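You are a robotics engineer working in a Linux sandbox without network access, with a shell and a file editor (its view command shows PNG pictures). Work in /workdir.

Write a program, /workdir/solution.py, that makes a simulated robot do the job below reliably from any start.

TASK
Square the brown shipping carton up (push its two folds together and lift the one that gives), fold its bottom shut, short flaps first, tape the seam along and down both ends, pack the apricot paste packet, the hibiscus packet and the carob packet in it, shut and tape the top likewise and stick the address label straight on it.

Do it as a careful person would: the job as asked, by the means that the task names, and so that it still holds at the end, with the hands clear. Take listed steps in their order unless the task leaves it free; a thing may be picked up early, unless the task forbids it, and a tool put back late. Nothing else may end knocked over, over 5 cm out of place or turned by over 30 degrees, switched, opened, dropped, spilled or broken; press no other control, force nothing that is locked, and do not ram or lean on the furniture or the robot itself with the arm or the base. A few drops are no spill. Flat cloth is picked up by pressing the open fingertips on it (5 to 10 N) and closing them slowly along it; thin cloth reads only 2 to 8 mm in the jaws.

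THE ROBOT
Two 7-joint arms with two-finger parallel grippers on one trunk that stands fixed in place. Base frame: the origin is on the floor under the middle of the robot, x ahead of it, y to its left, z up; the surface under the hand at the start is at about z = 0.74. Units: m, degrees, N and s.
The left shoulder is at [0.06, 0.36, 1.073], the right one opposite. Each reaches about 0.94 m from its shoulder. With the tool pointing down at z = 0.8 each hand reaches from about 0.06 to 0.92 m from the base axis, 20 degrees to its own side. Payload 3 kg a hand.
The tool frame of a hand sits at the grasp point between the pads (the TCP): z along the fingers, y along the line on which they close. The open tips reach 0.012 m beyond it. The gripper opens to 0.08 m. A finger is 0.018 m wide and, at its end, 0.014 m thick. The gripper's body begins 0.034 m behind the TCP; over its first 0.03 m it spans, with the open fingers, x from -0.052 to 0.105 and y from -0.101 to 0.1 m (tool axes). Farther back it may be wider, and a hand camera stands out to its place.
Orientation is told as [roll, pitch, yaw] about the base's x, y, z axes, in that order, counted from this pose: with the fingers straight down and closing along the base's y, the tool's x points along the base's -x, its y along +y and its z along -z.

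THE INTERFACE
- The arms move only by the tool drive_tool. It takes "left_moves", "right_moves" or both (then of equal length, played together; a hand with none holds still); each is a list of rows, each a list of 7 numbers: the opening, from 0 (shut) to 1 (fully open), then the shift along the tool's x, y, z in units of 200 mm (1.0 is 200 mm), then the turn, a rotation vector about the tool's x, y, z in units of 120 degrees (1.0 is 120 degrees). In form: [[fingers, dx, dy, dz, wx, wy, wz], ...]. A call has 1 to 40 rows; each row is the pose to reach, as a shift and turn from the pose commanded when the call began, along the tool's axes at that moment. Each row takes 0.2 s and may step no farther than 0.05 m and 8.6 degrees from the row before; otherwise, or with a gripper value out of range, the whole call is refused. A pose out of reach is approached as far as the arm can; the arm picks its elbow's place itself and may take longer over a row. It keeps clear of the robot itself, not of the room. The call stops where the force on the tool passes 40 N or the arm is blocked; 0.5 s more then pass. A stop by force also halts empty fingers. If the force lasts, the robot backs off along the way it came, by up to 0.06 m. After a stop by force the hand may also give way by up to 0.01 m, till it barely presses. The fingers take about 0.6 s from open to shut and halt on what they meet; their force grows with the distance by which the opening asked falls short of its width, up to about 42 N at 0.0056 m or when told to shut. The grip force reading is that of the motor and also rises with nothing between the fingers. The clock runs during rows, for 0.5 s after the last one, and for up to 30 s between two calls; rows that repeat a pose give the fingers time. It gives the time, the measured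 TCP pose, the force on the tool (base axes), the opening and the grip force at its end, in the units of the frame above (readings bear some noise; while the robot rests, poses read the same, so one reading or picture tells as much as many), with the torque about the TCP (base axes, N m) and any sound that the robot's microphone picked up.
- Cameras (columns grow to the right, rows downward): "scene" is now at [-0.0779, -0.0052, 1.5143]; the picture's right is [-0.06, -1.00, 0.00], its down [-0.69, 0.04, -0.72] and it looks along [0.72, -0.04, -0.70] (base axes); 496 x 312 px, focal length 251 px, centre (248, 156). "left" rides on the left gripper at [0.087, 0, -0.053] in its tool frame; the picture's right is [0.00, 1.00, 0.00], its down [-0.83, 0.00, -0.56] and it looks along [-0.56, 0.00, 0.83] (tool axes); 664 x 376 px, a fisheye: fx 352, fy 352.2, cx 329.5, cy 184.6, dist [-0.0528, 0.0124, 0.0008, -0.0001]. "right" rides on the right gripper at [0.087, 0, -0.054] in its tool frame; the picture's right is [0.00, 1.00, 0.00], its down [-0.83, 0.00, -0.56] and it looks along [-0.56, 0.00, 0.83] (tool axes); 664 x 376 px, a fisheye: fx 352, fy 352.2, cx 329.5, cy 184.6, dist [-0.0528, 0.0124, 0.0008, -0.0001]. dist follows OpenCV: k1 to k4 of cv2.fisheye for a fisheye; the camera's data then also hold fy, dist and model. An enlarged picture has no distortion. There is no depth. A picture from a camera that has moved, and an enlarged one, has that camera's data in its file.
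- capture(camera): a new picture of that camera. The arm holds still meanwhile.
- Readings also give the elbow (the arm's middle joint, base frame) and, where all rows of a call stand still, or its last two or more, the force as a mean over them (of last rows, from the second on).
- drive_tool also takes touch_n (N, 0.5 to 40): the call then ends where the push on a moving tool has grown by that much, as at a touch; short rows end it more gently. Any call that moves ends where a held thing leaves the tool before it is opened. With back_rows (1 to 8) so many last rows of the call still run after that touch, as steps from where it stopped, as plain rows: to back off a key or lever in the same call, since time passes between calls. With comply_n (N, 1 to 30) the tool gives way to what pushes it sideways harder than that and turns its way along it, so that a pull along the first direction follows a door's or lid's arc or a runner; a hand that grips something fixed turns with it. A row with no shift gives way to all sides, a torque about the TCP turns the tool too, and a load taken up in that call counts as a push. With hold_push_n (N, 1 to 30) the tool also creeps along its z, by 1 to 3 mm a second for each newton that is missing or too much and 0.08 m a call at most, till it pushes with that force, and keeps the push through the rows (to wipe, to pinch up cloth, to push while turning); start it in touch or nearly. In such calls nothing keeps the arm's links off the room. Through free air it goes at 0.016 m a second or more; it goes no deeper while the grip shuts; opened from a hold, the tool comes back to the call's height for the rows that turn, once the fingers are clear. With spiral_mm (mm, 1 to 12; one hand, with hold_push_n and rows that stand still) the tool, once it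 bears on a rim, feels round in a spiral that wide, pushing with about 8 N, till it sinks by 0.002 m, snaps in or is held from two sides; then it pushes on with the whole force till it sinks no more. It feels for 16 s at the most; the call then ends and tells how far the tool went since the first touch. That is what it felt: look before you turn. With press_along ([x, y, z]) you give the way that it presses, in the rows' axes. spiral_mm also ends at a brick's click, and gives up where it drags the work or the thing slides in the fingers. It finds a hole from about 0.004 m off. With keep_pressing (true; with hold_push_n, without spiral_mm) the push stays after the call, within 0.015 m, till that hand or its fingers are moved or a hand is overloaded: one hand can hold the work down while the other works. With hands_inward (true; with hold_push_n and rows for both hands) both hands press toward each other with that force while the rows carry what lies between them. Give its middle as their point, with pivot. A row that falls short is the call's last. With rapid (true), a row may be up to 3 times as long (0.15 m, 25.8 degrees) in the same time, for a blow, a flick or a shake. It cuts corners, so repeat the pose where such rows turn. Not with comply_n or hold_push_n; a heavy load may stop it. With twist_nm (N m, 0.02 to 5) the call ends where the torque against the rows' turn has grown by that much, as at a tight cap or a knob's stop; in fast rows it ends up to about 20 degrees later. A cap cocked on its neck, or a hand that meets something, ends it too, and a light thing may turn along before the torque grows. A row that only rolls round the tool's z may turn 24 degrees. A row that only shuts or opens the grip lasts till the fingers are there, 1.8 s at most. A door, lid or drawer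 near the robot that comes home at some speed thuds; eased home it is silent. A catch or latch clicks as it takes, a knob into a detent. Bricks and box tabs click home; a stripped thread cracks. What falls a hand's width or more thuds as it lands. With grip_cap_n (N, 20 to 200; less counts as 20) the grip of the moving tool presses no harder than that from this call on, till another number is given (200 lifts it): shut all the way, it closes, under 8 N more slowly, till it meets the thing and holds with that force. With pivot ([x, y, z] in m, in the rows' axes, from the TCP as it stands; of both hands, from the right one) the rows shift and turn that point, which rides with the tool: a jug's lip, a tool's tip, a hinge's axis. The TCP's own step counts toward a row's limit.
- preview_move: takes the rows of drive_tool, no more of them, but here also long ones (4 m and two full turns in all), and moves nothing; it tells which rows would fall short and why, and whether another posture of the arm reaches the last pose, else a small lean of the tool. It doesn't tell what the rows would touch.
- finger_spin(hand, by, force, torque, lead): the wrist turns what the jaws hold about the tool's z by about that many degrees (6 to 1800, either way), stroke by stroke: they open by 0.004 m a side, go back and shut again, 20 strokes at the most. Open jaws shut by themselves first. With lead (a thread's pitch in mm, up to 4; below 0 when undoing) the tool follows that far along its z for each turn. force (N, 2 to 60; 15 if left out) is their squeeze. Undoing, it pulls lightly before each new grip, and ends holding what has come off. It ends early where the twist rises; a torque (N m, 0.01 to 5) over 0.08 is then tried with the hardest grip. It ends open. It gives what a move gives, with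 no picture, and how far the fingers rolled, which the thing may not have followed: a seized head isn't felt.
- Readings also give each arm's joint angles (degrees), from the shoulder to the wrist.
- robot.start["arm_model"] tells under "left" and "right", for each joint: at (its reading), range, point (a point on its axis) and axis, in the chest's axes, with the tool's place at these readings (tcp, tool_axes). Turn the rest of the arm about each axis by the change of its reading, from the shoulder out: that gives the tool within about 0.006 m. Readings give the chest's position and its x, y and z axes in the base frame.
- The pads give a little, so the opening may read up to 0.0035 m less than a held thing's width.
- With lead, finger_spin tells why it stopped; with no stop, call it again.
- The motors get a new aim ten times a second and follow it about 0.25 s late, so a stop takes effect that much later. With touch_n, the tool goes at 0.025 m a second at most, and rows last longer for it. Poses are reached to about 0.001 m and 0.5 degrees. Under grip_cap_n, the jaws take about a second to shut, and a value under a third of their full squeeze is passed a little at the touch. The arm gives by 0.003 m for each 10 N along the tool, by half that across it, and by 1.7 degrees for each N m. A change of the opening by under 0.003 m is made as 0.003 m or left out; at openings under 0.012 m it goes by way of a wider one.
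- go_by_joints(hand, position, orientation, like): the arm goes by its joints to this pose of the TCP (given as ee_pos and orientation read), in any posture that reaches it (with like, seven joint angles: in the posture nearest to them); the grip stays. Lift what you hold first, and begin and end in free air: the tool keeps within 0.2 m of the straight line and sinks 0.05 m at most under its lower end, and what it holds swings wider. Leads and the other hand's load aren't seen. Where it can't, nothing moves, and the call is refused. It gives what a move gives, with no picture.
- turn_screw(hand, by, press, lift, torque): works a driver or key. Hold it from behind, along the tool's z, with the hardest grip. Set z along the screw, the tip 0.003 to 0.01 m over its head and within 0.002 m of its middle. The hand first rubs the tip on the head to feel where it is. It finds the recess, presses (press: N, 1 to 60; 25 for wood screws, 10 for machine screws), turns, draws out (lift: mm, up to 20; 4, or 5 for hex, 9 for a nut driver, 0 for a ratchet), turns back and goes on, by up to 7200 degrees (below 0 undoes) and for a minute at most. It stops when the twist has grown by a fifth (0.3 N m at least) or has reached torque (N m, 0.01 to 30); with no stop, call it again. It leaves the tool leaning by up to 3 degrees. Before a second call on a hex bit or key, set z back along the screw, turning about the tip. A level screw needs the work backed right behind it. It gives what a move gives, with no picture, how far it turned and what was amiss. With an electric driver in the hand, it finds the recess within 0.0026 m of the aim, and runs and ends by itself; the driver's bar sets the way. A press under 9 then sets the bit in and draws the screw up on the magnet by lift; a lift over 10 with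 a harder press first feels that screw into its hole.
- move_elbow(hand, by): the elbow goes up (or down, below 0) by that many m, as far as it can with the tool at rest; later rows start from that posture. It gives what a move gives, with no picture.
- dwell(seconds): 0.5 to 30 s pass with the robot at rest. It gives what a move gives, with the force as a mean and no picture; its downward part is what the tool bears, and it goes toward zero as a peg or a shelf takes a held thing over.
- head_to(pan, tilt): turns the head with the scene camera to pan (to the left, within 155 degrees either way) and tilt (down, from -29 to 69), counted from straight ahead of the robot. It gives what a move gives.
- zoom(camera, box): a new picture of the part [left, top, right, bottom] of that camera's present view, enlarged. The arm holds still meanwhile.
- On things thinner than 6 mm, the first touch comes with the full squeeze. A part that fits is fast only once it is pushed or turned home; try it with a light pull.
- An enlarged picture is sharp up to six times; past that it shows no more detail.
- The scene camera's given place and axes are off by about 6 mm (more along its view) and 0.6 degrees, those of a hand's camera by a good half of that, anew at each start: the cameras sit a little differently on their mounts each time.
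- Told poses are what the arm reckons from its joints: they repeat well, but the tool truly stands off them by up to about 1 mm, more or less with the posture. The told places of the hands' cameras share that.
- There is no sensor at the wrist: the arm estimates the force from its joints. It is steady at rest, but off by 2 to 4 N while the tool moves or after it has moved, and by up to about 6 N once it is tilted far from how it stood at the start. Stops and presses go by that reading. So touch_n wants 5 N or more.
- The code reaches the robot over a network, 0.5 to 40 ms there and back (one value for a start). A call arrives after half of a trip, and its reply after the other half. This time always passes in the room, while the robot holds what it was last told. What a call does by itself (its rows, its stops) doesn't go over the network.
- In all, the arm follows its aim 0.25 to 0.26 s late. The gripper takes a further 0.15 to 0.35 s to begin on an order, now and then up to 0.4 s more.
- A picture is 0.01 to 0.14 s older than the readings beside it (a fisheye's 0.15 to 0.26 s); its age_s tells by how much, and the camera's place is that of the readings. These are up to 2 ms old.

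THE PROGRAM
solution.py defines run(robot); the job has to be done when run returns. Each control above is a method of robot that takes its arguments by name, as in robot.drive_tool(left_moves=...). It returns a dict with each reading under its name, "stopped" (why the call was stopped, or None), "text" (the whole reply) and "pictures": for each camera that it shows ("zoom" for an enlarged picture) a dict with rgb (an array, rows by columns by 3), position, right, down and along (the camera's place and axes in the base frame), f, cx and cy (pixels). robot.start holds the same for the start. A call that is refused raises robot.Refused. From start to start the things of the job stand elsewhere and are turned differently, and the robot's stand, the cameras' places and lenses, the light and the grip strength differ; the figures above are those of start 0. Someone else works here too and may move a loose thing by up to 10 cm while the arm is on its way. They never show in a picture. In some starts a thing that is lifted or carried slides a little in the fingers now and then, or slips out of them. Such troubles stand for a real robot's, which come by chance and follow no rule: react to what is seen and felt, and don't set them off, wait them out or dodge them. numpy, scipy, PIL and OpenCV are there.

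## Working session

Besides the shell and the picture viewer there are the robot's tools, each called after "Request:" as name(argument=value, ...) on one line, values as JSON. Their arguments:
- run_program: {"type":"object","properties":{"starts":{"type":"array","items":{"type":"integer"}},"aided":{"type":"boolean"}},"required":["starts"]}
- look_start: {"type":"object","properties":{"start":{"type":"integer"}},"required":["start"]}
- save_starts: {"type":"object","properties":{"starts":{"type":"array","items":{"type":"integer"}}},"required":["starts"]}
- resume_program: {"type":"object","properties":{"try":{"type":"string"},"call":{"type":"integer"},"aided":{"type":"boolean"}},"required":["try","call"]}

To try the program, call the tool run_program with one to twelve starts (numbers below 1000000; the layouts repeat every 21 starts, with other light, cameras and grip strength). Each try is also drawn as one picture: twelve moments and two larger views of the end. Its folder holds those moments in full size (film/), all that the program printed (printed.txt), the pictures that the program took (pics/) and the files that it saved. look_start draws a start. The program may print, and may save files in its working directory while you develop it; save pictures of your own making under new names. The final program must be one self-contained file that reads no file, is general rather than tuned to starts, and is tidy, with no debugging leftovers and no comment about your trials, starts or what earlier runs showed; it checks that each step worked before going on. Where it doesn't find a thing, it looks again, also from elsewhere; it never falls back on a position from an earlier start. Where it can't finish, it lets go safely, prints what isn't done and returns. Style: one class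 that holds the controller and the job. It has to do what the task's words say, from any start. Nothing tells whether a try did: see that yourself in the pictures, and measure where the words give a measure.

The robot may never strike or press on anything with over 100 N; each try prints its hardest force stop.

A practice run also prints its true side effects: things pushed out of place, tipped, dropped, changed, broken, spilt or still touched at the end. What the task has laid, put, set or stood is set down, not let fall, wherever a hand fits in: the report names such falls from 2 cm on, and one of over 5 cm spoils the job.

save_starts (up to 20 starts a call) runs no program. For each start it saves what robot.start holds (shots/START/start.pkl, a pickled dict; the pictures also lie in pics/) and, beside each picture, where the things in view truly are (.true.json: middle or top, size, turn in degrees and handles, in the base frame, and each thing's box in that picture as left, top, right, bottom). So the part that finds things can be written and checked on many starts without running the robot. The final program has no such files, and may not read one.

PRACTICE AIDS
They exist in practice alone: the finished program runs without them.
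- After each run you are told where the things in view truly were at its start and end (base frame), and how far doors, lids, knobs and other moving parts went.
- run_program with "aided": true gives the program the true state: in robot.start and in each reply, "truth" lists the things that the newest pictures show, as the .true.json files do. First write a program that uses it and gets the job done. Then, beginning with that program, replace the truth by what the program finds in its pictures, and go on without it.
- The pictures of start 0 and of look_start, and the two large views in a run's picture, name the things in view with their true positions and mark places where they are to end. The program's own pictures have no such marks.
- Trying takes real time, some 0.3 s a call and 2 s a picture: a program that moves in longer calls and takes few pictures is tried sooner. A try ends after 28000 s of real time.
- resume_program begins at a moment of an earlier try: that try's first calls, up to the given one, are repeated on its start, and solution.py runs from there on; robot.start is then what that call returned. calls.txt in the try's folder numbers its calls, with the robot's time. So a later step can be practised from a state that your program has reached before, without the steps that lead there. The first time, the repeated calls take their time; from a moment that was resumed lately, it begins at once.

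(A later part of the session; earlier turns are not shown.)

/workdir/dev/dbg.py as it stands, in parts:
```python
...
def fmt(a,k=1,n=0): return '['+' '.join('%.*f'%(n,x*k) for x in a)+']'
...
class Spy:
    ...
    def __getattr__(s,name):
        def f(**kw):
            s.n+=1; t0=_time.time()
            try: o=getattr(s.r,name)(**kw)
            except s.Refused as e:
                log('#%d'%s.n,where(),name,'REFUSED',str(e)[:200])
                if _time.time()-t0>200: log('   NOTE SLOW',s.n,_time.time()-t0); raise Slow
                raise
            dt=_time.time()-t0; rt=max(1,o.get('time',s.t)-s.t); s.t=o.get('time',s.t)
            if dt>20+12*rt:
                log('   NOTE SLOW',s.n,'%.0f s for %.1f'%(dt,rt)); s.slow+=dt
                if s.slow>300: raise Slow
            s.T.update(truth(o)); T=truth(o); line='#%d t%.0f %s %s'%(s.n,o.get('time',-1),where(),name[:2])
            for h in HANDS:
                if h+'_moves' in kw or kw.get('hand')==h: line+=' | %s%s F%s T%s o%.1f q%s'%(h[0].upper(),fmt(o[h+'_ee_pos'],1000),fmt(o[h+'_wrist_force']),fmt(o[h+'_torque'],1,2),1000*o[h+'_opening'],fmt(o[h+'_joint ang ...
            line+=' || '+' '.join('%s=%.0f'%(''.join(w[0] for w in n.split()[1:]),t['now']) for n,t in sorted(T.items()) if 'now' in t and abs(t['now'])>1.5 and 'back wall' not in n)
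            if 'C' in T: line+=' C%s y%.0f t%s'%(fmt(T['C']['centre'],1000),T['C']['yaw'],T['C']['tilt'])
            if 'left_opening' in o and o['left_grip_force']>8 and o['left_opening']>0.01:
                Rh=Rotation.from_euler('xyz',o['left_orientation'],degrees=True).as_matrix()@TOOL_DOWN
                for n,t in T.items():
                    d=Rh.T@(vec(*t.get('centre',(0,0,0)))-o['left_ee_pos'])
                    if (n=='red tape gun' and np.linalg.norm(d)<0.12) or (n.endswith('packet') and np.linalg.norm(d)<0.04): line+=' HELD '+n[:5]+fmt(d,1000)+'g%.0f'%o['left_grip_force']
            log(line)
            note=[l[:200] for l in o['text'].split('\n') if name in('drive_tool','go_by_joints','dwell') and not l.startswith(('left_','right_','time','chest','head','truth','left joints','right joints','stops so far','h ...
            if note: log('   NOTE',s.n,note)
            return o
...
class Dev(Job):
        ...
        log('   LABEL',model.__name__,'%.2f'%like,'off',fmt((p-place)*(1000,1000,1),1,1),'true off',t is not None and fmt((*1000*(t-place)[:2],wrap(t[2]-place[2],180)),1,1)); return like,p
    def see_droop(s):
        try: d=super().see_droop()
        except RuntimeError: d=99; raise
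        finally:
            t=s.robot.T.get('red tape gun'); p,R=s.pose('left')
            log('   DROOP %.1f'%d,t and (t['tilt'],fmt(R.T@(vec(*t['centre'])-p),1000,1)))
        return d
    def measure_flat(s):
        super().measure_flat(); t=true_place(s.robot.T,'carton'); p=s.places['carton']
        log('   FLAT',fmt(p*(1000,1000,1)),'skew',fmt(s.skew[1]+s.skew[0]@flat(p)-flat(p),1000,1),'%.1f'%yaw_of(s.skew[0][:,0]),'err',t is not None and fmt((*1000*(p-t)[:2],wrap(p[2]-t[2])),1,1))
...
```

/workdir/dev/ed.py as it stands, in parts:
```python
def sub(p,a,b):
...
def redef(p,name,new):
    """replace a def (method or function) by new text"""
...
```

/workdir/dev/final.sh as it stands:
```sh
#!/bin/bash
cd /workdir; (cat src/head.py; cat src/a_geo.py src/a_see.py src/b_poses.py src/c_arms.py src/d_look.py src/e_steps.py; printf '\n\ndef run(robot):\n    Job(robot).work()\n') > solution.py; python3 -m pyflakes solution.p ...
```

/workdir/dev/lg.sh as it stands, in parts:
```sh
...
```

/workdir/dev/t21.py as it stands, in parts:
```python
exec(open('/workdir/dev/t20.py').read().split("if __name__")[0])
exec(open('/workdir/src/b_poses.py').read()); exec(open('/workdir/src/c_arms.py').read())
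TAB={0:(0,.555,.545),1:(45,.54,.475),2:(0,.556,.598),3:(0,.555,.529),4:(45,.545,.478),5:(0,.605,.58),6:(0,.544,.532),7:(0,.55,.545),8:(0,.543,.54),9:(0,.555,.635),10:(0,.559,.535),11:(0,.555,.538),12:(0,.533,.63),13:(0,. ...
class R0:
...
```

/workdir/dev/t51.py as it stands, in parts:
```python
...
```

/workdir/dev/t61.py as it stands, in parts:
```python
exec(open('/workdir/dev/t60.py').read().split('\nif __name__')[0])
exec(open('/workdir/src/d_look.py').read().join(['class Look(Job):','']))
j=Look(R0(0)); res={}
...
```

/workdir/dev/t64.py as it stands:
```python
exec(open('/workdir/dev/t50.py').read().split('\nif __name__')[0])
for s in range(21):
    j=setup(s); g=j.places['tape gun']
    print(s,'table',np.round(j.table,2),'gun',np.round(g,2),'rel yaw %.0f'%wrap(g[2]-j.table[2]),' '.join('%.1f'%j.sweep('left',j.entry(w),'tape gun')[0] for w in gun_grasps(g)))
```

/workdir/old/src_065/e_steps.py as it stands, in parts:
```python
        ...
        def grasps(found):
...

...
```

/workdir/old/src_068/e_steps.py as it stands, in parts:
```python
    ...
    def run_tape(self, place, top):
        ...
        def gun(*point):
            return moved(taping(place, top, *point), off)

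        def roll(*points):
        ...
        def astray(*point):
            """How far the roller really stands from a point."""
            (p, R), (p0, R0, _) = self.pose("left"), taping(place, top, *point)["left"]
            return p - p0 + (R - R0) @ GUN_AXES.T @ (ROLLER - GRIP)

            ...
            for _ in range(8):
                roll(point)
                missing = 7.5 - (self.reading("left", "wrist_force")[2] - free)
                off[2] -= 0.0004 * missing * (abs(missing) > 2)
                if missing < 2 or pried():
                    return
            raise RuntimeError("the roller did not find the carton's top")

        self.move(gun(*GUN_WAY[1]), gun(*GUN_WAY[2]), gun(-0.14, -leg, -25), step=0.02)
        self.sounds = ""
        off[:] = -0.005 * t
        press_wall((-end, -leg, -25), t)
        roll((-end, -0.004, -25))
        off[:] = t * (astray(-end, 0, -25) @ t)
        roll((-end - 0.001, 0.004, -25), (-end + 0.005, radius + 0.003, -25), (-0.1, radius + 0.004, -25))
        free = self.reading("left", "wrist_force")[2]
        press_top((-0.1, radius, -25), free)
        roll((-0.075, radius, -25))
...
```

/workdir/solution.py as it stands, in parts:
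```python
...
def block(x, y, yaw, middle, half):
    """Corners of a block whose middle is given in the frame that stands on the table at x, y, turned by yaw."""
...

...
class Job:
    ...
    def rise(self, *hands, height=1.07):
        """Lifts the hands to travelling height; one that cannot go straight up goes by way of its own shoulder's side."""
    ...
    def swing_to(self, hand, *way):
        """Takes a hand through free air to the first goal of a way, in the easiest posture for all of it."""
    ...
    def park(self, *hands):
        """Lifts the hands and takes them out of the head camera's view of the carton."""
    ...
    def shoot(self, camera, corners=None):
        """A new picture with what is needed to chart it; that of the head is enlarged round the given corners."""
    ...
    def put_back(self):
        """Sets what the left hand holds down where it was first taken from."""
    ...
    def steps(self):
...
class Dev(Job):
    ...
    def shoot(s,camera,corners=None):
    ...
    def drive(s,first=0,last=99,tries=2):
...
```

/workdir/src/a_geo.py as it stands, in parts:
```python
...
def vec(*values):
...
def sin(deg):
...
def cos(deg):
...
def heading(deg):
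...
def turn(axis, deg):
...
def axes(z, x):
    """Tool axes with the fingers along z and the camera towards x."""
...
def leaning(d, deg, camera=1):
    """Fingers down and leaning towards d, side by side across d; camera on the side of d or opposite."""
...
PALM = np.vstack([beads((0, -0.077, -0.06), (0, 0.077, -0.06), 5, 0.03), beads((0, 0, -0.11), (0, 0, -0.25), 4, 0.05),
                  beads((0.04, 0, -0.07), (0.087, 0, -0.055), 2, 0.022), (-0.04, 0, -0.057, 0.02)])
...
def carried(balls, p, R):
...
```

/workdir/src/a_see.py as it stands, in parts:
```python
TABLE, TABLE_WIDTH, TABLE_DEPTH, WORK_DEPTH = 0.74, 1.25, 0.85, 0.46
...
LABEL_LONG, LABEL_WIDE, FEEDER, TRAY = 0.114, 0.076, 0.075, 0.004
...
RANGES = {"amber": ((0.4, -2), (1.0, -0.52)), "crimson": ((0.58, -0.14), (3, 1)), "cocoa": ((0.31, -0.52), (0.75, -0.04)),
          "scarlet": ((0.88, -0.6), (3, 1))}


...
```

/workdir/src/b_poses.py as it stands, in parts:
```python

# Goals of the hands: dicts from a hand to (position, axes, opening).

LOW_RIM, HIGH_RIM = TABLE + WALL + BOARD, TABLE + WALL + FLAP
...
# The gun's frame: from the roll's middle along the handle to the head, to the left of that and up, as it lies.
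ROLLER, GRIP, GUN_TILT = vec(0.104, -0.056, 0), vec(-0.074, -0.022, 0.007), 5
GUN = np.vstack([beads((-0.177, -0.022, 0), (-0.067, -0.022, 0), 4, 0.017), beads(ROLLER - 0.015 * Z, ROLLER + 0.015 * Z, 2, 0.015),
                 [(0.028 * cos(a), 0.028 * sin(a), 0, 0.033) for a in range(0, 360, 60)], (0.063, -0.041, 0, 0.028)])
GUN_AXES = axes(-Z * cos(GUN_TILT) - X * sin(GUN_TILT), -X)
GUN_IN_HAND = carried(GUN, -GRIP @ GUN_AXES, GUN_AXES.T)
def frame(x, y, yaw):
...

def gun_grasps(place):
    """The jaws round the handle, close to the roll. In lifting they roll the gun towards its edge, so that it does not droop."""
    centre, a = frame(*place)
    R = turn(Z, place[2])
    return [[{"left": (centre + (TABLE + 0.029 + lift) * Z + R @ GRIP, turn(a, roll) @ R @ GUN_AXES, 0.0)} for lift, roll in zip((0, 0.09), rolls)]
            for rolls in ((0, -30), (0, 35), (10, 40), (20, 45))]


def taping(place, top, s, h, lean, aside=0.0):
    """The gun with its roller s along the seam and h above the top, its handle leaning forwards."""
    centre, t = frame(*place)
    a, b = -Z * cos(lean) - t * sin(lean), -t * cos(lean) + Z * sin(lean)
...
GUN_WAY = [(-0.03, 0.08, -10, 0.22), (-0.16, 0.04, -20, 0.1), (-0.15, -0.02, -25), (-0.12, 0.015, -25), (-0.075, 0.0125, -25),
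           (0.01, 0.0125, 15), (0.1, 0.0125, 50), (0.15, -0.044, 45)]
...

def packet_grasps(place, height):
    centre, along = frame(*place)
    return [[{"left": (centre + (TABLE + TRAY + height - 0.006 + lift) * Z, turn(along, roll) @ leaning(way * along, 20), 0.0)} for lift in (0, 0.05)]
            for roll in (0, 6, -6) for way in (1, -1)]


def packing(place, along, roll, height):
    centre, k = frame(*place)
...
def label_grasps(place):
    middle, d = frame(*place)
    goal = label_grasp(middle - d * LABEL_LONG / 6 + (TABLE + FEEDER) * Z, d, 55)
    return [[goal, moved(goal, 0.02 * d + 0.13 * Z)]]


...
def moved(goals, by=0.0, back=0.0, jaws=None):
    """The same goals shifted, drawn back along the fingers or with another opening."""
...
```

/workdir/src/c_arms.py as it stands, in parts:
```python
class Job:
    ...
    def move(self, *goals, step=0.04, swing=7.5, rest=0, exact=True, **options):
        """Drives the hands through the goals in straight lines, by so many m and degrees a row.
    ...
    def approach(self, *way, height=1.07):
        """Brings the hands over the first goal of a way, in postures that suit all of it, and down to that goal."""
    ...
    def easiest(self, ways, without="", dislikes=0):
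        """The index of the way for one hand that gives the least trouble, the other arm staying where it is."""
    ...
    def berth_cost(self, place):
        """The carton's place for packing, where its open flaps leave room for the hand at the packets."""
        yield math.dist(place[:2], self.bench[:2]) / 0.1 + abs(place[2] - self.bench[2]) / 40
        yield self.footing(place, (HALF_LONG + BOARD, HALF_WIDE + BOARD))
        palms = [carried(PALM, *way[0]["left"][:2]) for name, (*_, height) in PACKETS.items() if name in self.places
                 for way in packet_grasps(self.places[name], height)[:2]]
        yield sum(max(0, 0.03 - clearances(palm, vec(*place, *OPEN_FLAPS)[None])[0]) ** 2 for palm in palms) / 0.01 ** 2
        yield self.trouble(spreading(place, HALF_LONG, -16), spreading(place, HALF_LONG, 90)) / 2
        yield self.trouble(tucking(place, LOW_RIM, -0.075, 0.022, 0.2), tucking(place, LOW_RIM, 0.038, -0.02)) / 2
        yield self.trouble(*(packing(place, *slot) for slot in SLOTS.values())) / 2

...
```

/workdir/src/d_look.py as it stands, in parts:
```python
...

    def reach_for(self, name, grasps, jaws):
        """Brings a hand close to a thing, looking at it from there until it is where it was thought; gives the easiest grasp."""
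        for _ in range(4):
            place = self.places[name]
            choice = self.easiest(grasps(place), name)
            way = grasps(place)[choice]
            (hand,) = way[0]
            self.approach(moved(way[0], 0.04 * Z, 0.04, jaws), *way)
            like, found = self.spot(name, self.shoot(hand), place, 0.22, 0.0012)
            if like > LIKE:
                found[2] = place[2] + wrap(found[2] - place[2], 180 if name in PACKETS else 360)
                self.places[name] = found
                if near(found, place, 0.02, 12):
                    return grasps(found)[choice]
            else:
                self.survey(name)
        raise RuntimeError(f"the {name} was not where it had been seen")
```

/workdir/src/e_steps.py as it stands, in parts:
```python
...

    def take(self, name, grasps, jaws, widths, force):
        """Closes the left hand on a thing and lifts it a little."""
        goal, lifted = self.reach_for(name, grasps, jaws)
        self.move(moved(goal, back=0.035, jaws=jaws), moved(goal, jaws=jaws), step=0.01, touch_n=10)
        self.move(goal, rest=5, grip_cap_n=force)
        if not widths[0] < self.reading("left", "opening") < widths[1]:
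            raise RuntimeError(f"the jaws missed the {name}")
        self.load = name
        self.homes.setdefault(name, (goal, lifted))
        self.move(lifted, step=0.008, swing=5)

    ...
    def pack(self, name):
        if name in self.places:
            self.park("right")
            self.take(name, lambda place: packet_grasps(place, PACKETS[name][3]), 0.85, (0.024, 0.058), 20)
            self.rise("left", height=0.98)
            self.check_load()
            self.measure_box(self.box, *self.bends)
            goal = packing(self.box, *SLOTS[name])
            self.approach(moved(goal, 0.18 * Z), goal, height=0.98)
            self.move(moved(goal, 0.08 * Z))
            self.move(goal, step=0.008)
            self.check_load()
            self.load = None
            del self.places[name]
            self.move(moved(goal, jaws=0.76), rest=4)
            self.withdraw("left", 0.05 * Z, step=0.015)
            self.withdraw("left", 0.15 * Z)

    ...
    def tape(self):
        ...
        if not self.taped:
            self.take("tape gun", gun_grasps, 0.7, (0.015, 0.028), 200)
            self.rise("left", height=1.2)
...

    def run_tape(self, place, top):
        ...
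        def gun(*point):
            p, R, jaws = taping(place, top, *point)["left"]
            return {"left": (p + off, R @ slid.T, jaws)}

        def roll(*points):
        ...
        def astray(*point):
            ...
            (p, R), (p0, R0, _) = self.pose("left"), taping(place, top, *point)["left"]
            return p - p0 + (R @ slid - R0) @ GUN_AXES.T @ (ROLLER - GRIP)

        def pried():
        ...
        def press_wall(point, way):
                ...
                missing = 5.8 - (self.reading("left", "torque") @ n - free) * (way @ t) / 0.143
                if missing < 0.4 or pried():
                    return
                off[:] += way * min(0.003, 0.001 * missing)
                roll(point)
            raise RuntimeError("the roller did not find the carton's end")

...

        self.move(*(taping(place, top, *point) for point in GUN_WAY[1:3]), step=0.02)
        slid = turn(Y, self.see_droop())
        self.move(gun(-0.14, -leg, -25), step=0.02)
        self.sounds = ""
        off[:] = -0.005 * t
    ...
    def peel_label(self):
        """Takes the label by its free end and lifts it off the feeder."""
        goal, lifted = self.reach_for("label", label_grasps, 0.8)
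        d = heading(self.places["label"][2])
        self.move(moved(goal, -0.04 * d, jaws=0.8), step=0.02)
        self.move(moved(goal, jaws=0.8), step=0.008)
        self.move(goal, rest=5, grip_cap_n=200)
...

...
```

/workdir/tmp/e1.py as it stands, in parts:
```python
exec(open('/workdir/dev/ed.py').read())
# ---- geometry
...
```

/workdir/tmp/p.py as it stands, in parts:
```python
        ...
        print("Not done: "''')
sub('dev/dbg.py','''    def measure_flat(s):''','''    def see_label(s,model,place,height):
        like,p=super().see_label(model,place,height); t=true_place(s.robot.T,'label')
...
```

View /workdir/runs/069_start13/film.png

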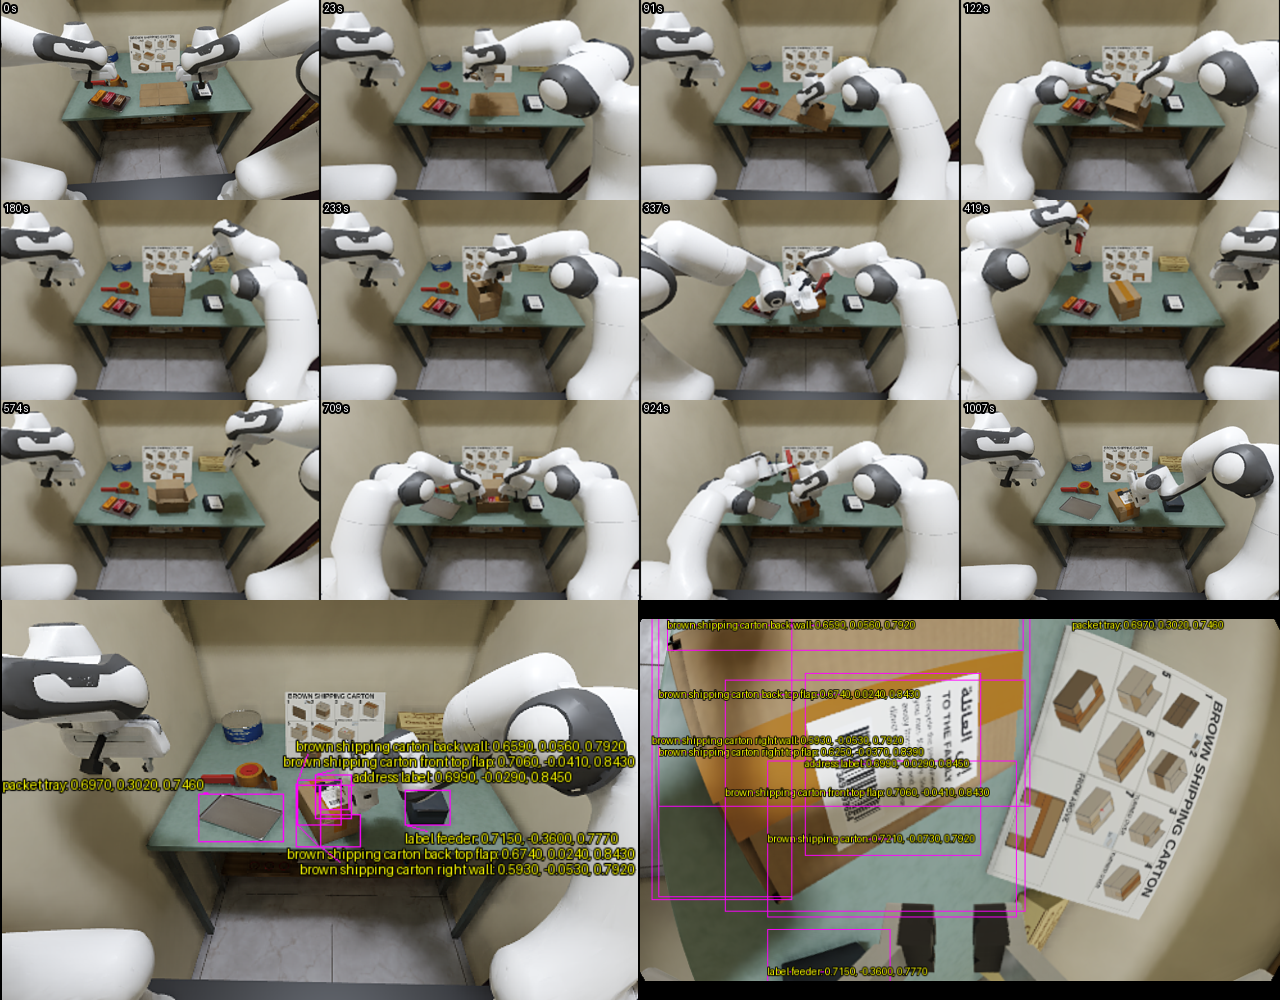

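```bash
cd /workdir && for r in 067_start2 067_start3 067_start4 067_start1; do echo $r; ls -l --time-style=full-iso runs/$r/shot*.pkl | tail -4 | awk '{print $7,$9}'; A=1 dev/lg.sh $r 0 | grep -A4 "stick_label R.*o0" | grep "stick_label R" | head -5; grep "LABEL stuck" runs/$r/log.txt; done; grep -n -i "label" dev/e*.py dev/f*.py | cut -c1-220 | head -20; ls runs | tr '\n' ' '
```

```text
067_start2
14:56:16.716155426 runs/067_start2/shot485.pkl
14:56:42.603436387 runs/067_start2/shot493.pkl
14:56:43.085702576 runs/067_start2/shot494.pkl
14:57:36.808151829 runs/067_start2/shot522.pkl
#500 stick_label R[679 -40 923] F[0 -0 -1] o0.4 || C[664 61 792] y25
#501 stick_label R[662 -47 873] F[-2 -4 13] o0.4 || C[663 62 792] y25
#502 stick_label R[663 -47 869] F[2 0 0] o12.6 || C[663 62 792] y25
#503 stick_label R[646 -54 887] F[1 1 -0] o12.6 || C[663 62 792] y25
   LABEL stuck_label_model 0.67 off [7.3 -4.2 -0.7] true off [7.2 -3.2 -0.3]
067_start3
14:54:44.598023534 runs/067_start3/shot481.pkl
14:55:08.757067804 runs/067_start3/shot489.pkl
14:55:09.363945141 runs/067_start3/shot490.pkl
14:56:01.719905724 runs/067_start3/shot518.pkl
#496 stick_label R[674 -34 924] F[-3 -1 1] o0.3 || C[662 68 792] y24
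#497 stick_label R[658 -41 872] F[-2 -4 9] o0.3 || C[662 68 792] y24
#498 stick_label R[658 -41 870] F[-3 -3 1] o12.3 || C[663 68 792] y24
#499 stick_label R[642 -48 888] F[-4 -2 2] o12.3 || C[662 68 792] y24
   LABEL stuck_label_model 0.63 off [4.8 -4.3 -0.1] true off [6.2 -3.8 -0.8]
067_start4
14:57:58.014945468 runs/067_start4/shot504.pkl
14:58:26.809783870 runs/067_start4/shot512.pkl
14:58:27.415884030 runs/067_start4/shot513.pkl
14:59:22.280147092 runs/067_start4/shot539.pkl
#518 stick_label R[535 330 924] F[2 -0 0] o0.3 || C[573 290 792] y-172
#519 stick_label R[517 328 868] F[0 2 1] o0.3 || C[573 290 792] y-172
#520 stick_label R[518 329 870] F[2 0 -2] o12.4 || C[573 289 792] y-172
#521 stick_label R[500 326 888] F[2 -0 -2] o12.4 || C[573 289 792] y-172
   LABEL stuck_label_model 0.63 off [-1.0 3.3 -0.9] true off [-3.7 2.3 -0.3]
067_start1
15:01:56.593319533 runs/067_start1/shot609.pkl
16:14:50.355525094 runs/067_start1/shot630.pkl
16:31:46.791760943 runs/067_start1/shot633.pkl
17:15:40.916255839 runs/067_start1/shot651.pkl
#614 stick_label R[567 278 923] F[-2 2 0] o0.3 || C[604 241 792] y-173
#615 stick_label R[549 275 868] F[0 2 1] o0.3 || C[604 241 792] y-173
#616 stick_label R[549 275 869] F[0 2 -1] o12.4 || C[604 241 792] y-173
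#617 stick_label R[532 273 887] F[-3 2 0] o12.4 || C[604 241 792] y-173
   LABEL stuck_label_model 0.68 off [2.8 -0.8 0.5] true off [-1.0 0.6 -0.7]
dev/f11.py:6:    def see(P): x=j.snap(P+0.02*Z,170,'left',True).get('address label'); print(x and (x['centre'],x['yaw'],x['tilt'],x['foot_top_z']))
dev/f11.py:8:    j.label(vec(0.637,-0.451,0.815),heading(17),c,t,top); j.park('left'); j.snap(c+top*Z,90)
dev/f9.py:6:    j.return_gun(vec(0.897,0.298,0.769),heading(-91)); j.park('left'); T=j.snap(c+top*Z,110); print(T.get('address label')); print(T.get('red tape gun'))
002_start0 004_start0 005_start0 006_start0 007_start0 008_start0 009_start0 010_start0 011_start0 012_start0 013_start0 014_start0 015_start0 016_start0 017_start0 018_start0 019_start0 020_start0 021_start0 022_start0 023_start0 024_start0 025_start0 026_start0 027_start0 028_start0 029_start0 030_start0 031_start0 032_start0 033_start0 034_start0 035_start0 036_start0 037_start0 038_start0 039_start0 040_start0 041_start0 042_start0 042_start1 042_start10 042_start16 042_start2 042_start3 042_start4 042_start5 042_start6 042_start7 042_start8 042_start9 043_start0 043_start2 043_start4 043_start8 044_start0 044_start2 044_start4 045_start0 045_start2 045_start4 046_start0 046_start2 046_start4 047_start0 047_start2 047_start4 048_start0 048_start2 048_start4 049_start0 050_start0 051_start0 052_start0 053_start0 053_start2 053_start4 054_start0 055_start4 056_start1 056_start16 056_start2 056_start25 056_start4 056_start9 057_start4 058_start4 059_start0 060_start0 061_start4 062_start0 063_start4 064_start4 065_start1 065_start16 065_start2 065_start5 065_start7 065_start9 066_start1 066_start16 066_start2 066_start4 066_start5 066_start9 067_start1 067_start2 067_start3 067_start4 067_start6 067_start9 068_start10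 068_start16 069_start10 069_start11 069_start12 069_start13 069_start14 069_start8 
```

```bash
cd /workdir && python3 - <<'P'
exec(open('dev/ed.py').read())
sub('src/b_poses.py','''vec(-0.074, -0.022, 0.007), 5
''','''vec(-0.068, -0.022, 0.007), 18
''')
sub('src/b_poses.py','''GUN_AXES = axes(-Z * cos(GUN_TILT) - X * sin(GUN_TILT), -X)''','''GUN_AXES = axes(X * sin(GUN_TILT) - Z * cos(GUN_TILT), -X)''')
redef('src/b_poses.py','gun_grasps','''
def gun_grasps(place):
    """The jaws slide along the handle up to the roll. They are tilted so far that the hand's body lies on the handle's end,
    which keeps the gun from drooping, and rolled towards the robot as far as the reach demands."""
    def at(roll, ahead, up, jaws, pitch=0):
        return {"left": (centre + R @ (GRIP + ahead * X) + (TABLE + 0.029 + up) * Z, R @ turn(X, roll) @ turn(Y, pitch) @ GUN_AXES, jaws)}

    centre, R = frame(*place)[0], turn(Z, place[2])
    return [[at(roll, -0.003, 0.08, 0.7, 23), at(roll, -0.018, 0.035, 0.7), at(roll, -0.01, 0, 0.7), *[at(roll, -0.01, 0, 0.36)] * 5,
             at(roll, 0.011, 0, 0.36), at(roll, 0.008, 0, 0.36), at(roll, 0.008, 0, 0.0), at(roll + 15, 0.008, 0.09, 0.0)] for roll in (0, 10, 15, 20, 28)]
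''')
redef('src/b_poses.py','packet_grasps','''
def packet_grasps(place, height):
    centre, along = frame(*place)
    goals = [{"left": (centre + (TABLE + TRAY + height - 0.006) * Z, turn(along, roll) @ leaning(way * along, 20), 0.85)}
             for roll in (0, 6, -6) for way in (1, -1)]
    return [[moved(goal, 0.04 * Z, 0.04), moved(goal, back=0.035), goal, moved(goal, jaws=0.0), moved(goal, 0.05 * Z, jaws=0.0)] for goal in goals]
''')
sub('src/b_poses.py','''    return [[goal, moved(goal, 0.02 * d + 0.13 * Z)]]''','''    return [[moved(goal, 0.04 * Z, 0.04, 0.8), moved(goal, -0.04 * d, jaws=0.8), goal, moved(goal, 0.02 * d + 0.13 * Z)]]''')
sub('src/b_poses.py','''# Goals of the hands: dicts from a hand to (position, axes, opening).
''','''# Goals of the hands: dicts from a hand to (position, axes, opening). A way is a list of goals.
# A grasp is a way that begins where the hand looks at the thing and ends with the jaws shut on it and with the thing lifted.
''')
sub('src/c_arms.py','''carried(PALM, *way[0]["left"][:2])''','''carried(PALM, *way[-2]["left"][:2])''')
sub('src/d_look.py','''def reach_for(self, name, grasps, jaws):''','''def reach_for(self, name, grasps):''')
sub('src/d_look.py','''            choice = self.easiest(grasps(place), name)
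''','''            choice = self.easiest(grasps(place), name, 0.5 * np.arange(len(grasps(place))))
''')
sub('src/d_look.py','''self.approach(moved(way[0], 0.04 * Z, 0.04, jaws), *way)''','''self.approach(*way)''')
sub('src/d_look.py','''return grasps(found)[choice]''','''return grasps(found)[choice][1:]''')
sub('src/e_steps.py','''def take(self, name, grasps, jaws, widths, force):''','''def take(self, name, grasps, widths, force):''')
sub('src/e_steps.py','''        goal, lifted = self.reach_for(name, grasps, jaws)
        self.move(moved(goal, back=0.035, jaws=jaws), moved(goal, jaws=jaws), step=0.01, touch_n=10)
''','''        over, *down, goal, lifted = self.reach_for(name, grasps)
        self.move(over, step=0.015, swing=5)
        self.move(*down, step=0.01, touch_n=10)
''')
sub('src/e_steps.py','''PACKETS[name][3]), 0.85, (0.024''','''PACKETS[name][3]), (0.024''')
sub('src/e_steps.py','''gun_grasps, 0.7, (0.015''','''gun_grasps, (0.015''')
sub('src/e_steps.py','''        goal, lifted = self.reach_for("label", label_grasps, 0.8)
        d = heading(self.places["label"][2])
        self.move(moved(goal, -0.04 * d, jaws=0.8), step=0.02)
''','''        before, goal, lifted = self.reach_for("label", label_grasps)
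        d = heading(self.places["label"][2])
        self.move(before, step=0.02)
''')
# no droop measure
redef('src/d_look.py','see_droop','')
sub('src/a_see.py',''',
          "scarlet": ((0.88, -0.6), (3, 1))}''','}')
sub('src/e_steps.py','''            p, R, jaws = taping(place, top, *point)["left"]
            return {"left": (p + off, R @ slid.T, jaws)}
''','''            return moved(taping(place, top, *point), off)
''')
sub('src/e_steps.py','(R @ slid - R0)','(R - R0)')
sub('src/e_steps.py','''        self.move(*(taping(place, top, *point) for point in GUN_WAY[1:3]), step=0.02)
        slid = turn(Y, self.see_droop())
        self.move(gun(-0.14, -leg, -25), step=0.02)
''','''        self.move(gun(*GUN_WAY[1]), gun(*GUN_WAY[2]), gun(-0.14, -leg, -25), step=0.02)
''')
sub('src/e_steps.py','''                if missing < 0.4 or pried():
                    return
                off[:] += way * min(0.003, 0.001 * missing)
''','''                if missing < 0.4 and "rip" in self.sounds or pried():
                    return
                off[:] += way * 0.001 * np.clip(missing, 0.8, 3)
''')
s=open('dev/dbg.py').read(); a=s.index('    def see_droop'); b=s.index('    def measure_flat'); open('dev/dbg.py','w').write(s[:a]+s[b:])
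sub('dev/dbg.py',"""line+=' HELD '+n[:5]+fmt(d,1000)+'g%.0f'%o['left_grip_force']""","""line+=' HELD '+n[:5]+fmt(d,1000)+'g%.0f'%o['left_grip_force']+' tilt%s/%.0f'%(t['tilt'],math.degrees(math.acos((Rh@GUN_AXES.T)[2,2])))""")
P
head -5 dev/t21.py; python3 dev/t64.py x
```

```text
exec(open('/workdir/dev/t20.py').read().split("if __name__")[0])
exec(open('/workdir/src/b_poses.py').read()); exec(open('/workdir/src/c_arms.py').read())
TAB={0:(0,.555,.545),1:(45,.54,.475),2:(0,.556,.598),3:(0,.555,.529),4:(45,.545,.478),5:(0,.605,.58),6:(0,.544,.532),7:(0,.55,.545),8:(0,.543,.54),9:(0,.555,.635),10:(0,.559,.535),11:(0,.555,.538),12:(0,.533,.63),13:(0,.538,.584),14:(0,.557,.632),15:(0,.555,.547),16:(45,.55,.475),17:(0,.563,.587),18:(0,.554,.641),19:(0,.555,.53),20:(0,.548,.521)}
class R0:
    def __init__(s,n): s.start=pickle.load(open(f'/workdir/shots/{n}/start.pkl','rb'))
0 table [ 0.56 -0.08  0.  ] gun [  0.9    0.25 -90.  ] rel yaw -90 62.5 1.3 8.9 21.2 50.6
1 table [ 0.49  0.28 45.  ] gun [  0.53   0.75 -51.  ] rel yaw -96 8.2 0.4 0.6 0.8 93.8
2 table [ 0.56 -0.03  0.  ] gun [  0.88   0.31 -93.  ] rel yaw -93 61.3 0.1 0.1 0.3 0.3
3 table [ 0.56 -0.1   0.  ] gun [  0.9    0.23 -90.  ] rel yaw -90 62.5 0.7 0.5 5.8 32.5
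4 table [ 0.49  0.28 45.  ] gun [  0.48   0.8  -59.  ] rel yaw -104 22.6 6.8 0.8 0.4 1.5
5 table [ 0.6  -0.05  0.  ] gun [  0.95   0.28 -90.  ] rel yaw -90 67.6 64.3 62.7 61.1 3.8
6 table [ 0.54 -0.09  0.  ] gun [  0.89   0.23 -90.  ] rel yaw -90 61.3 0.1 0.3 0.3 0.7
7 table [ 0.55 -0.08  0.  ] gun [  0.9    0.25 -90.  ] rel yaw -90 62.0 0.2 0.2 0.4 0.9
8 table [ 0.54 -0.08  0.  ] gun [  0.89   0.24 -90.  ] rel yaw -90 61.3 0.1 0.7 7.6 27.5
9 table [0.56 0.01 0.  ] gun [  0.9    0.34 -90.  ] rel yaw -90 63.3 2.7 0.1 0.5 9.9
10 table [ 0.56 -0.09  0.  ] gun [  0.91   0.24 -91.  ] rel yaw -91 63.8 60.5 0.7 0.2 3.1
11 table [ 0.56 -0.09  0.  ] gun [  0.9    0.24 -90.  ] rel yaw -90 62.5 0.7 1.1 11.6 30.4
12 table [0.53 0.01 0.  ] gun [  0.88   0.33 -90.  ] rel yaw -90 61.0 0.1 0.1 0.4 7.4
13 table [ 0.54 -0.04  0.  ] gun [  0.88   0.28 -90.  ] rel yaw -90 61.0 0.2 0.8 8.6 28.0
14 table [0.56 0.01 0.  ] gun [  0.9    0.33 -90.  ] rel yaw -90 63.5 3.5 0.2 0.2 1.4
15 table [ 0.56 -0.08  0.  ] gun [  0.89   0.26 -96.  ] rel yaw -96 63.3 2.5 0.1 0.2 0.4
16 table [ 0.49  0.28 45.  ] gun [  0.51   0.75 -45.  ] rel yaw -90 0.3 0.4 0.5 0.9 9.9
17 table [ 0.56 -0.04  0.  ] gun [  0.91   0.29 -90.  ] rel yaw -90 63.6 4.4 0.3 0.2 0.6
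18 table [0.55 0.02 0.  ] gun [  0.91   0.35 -88.  ] rel yaw -88 63.8 7.1 0.5 0.2 0.5
19 table [ 0.56 -0.09  0.  ] gun [  0.9    0.23 -90.  ] rel yaw -90 62.5 0.7 0.2 1.2 16.9
20 table [ 0.55 -0.1   0.  ] gun [  0.9    0.25 -90.  ] rel yaw -90 62.6 0.9 0.5 0.7 11.3
```

```bash
cd /workdir && sed -i 's/at(roll + 15, 0.008, 0.09, 0.0)/at(roll + 8, 0.008, 0.09, 0.0)/' src/b_poses.py && python3 dev/t64.py x | cut -d']' -f3 | tr '\n' ';' && dev/mk.sh 0 99 3 && cat >> solution.py <<'P'

def run(robot):
    j=Dev(robot)
    def trial():
        j.take("tape gun", gun_grasps, (0.015, 0.028), 200)
        j.shoot('left')
        j.rise("left", height=1.2)
        j.swing_to("left", *(taping(j.dock, HIGH_RIM, *point) for point in GUN_WAY))
        j.move(taping(j.dock, HIGH_RIM, *GUN_WAY[1]),taping(j.dock, HIGH_RIM, *GUN_WAY[2]),step=0.02)
        j.shoot('left'); j.shoot('scene',block(*j.dock,(0,0,.2),(.3,.3,.2)))
        j.put_back(); j.park()
    st=j.steps()[:3]+[('gun',trial)]*2; j.steps=lambda:st
    j.drive(0,99,2)
P
(python3 dev/t51.py x 0 1 2 4 5 9 10 > tmp/p1.txt 2>&1 &) ; sleep 1
```

```text
 rel yaw -90 62.6 1.3 8.8 21.0 50.2; rel yaw -96 8.2 0.4 0.6 0.7 17.9; rel yaw -93 61.3 0.1 0.1 0.1 0.3; rel yaw -90 62.5 0.7 0.4 5.5 32.1; rel yaw -104 22.6 6.8 0.8 0.4 0.7; rel yaw -90 67.6 64.2 62.7 61.2 3.8; rel yaw -90 61.3 0.1 0.1 0.1 0.5; rel yaw -90 62.0 0.2 0.1 0.1 0.4; rel yaw -90 61.3 0.1 0.6 7.3 27.2; rel yaw -90 63.3 2.7 0.1 0.4 9.7; rel yaw -91 63.9 60.5 0.7 0.1 2.7; rel yaw -90 62.6 0.7 1.1 11.4 30.1; rel yaw -90 61.0 0.1 0.1 0.3 7.4; rel yaw -90 61.0 0.2 0.7 8.3 28.0; rel yaw -90 63.4 3.5 0.2 0.1 1.3; rel yaw -96 63.2 2.5 0.1 0.1 0.2; rel yaw -90 0.2 0.4 0.5 0.8 9.9; rel yaw -90 63.5 4.4 0.3 0.1 0.3; rel yaw -88 63.8 7.1 0.5 0.1 0.2; rel yaw -90 62.5 0.7 0.1 1.0 16.4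; rel yaw -90 62.6 0.9 0.3 0.6 11.0;
```

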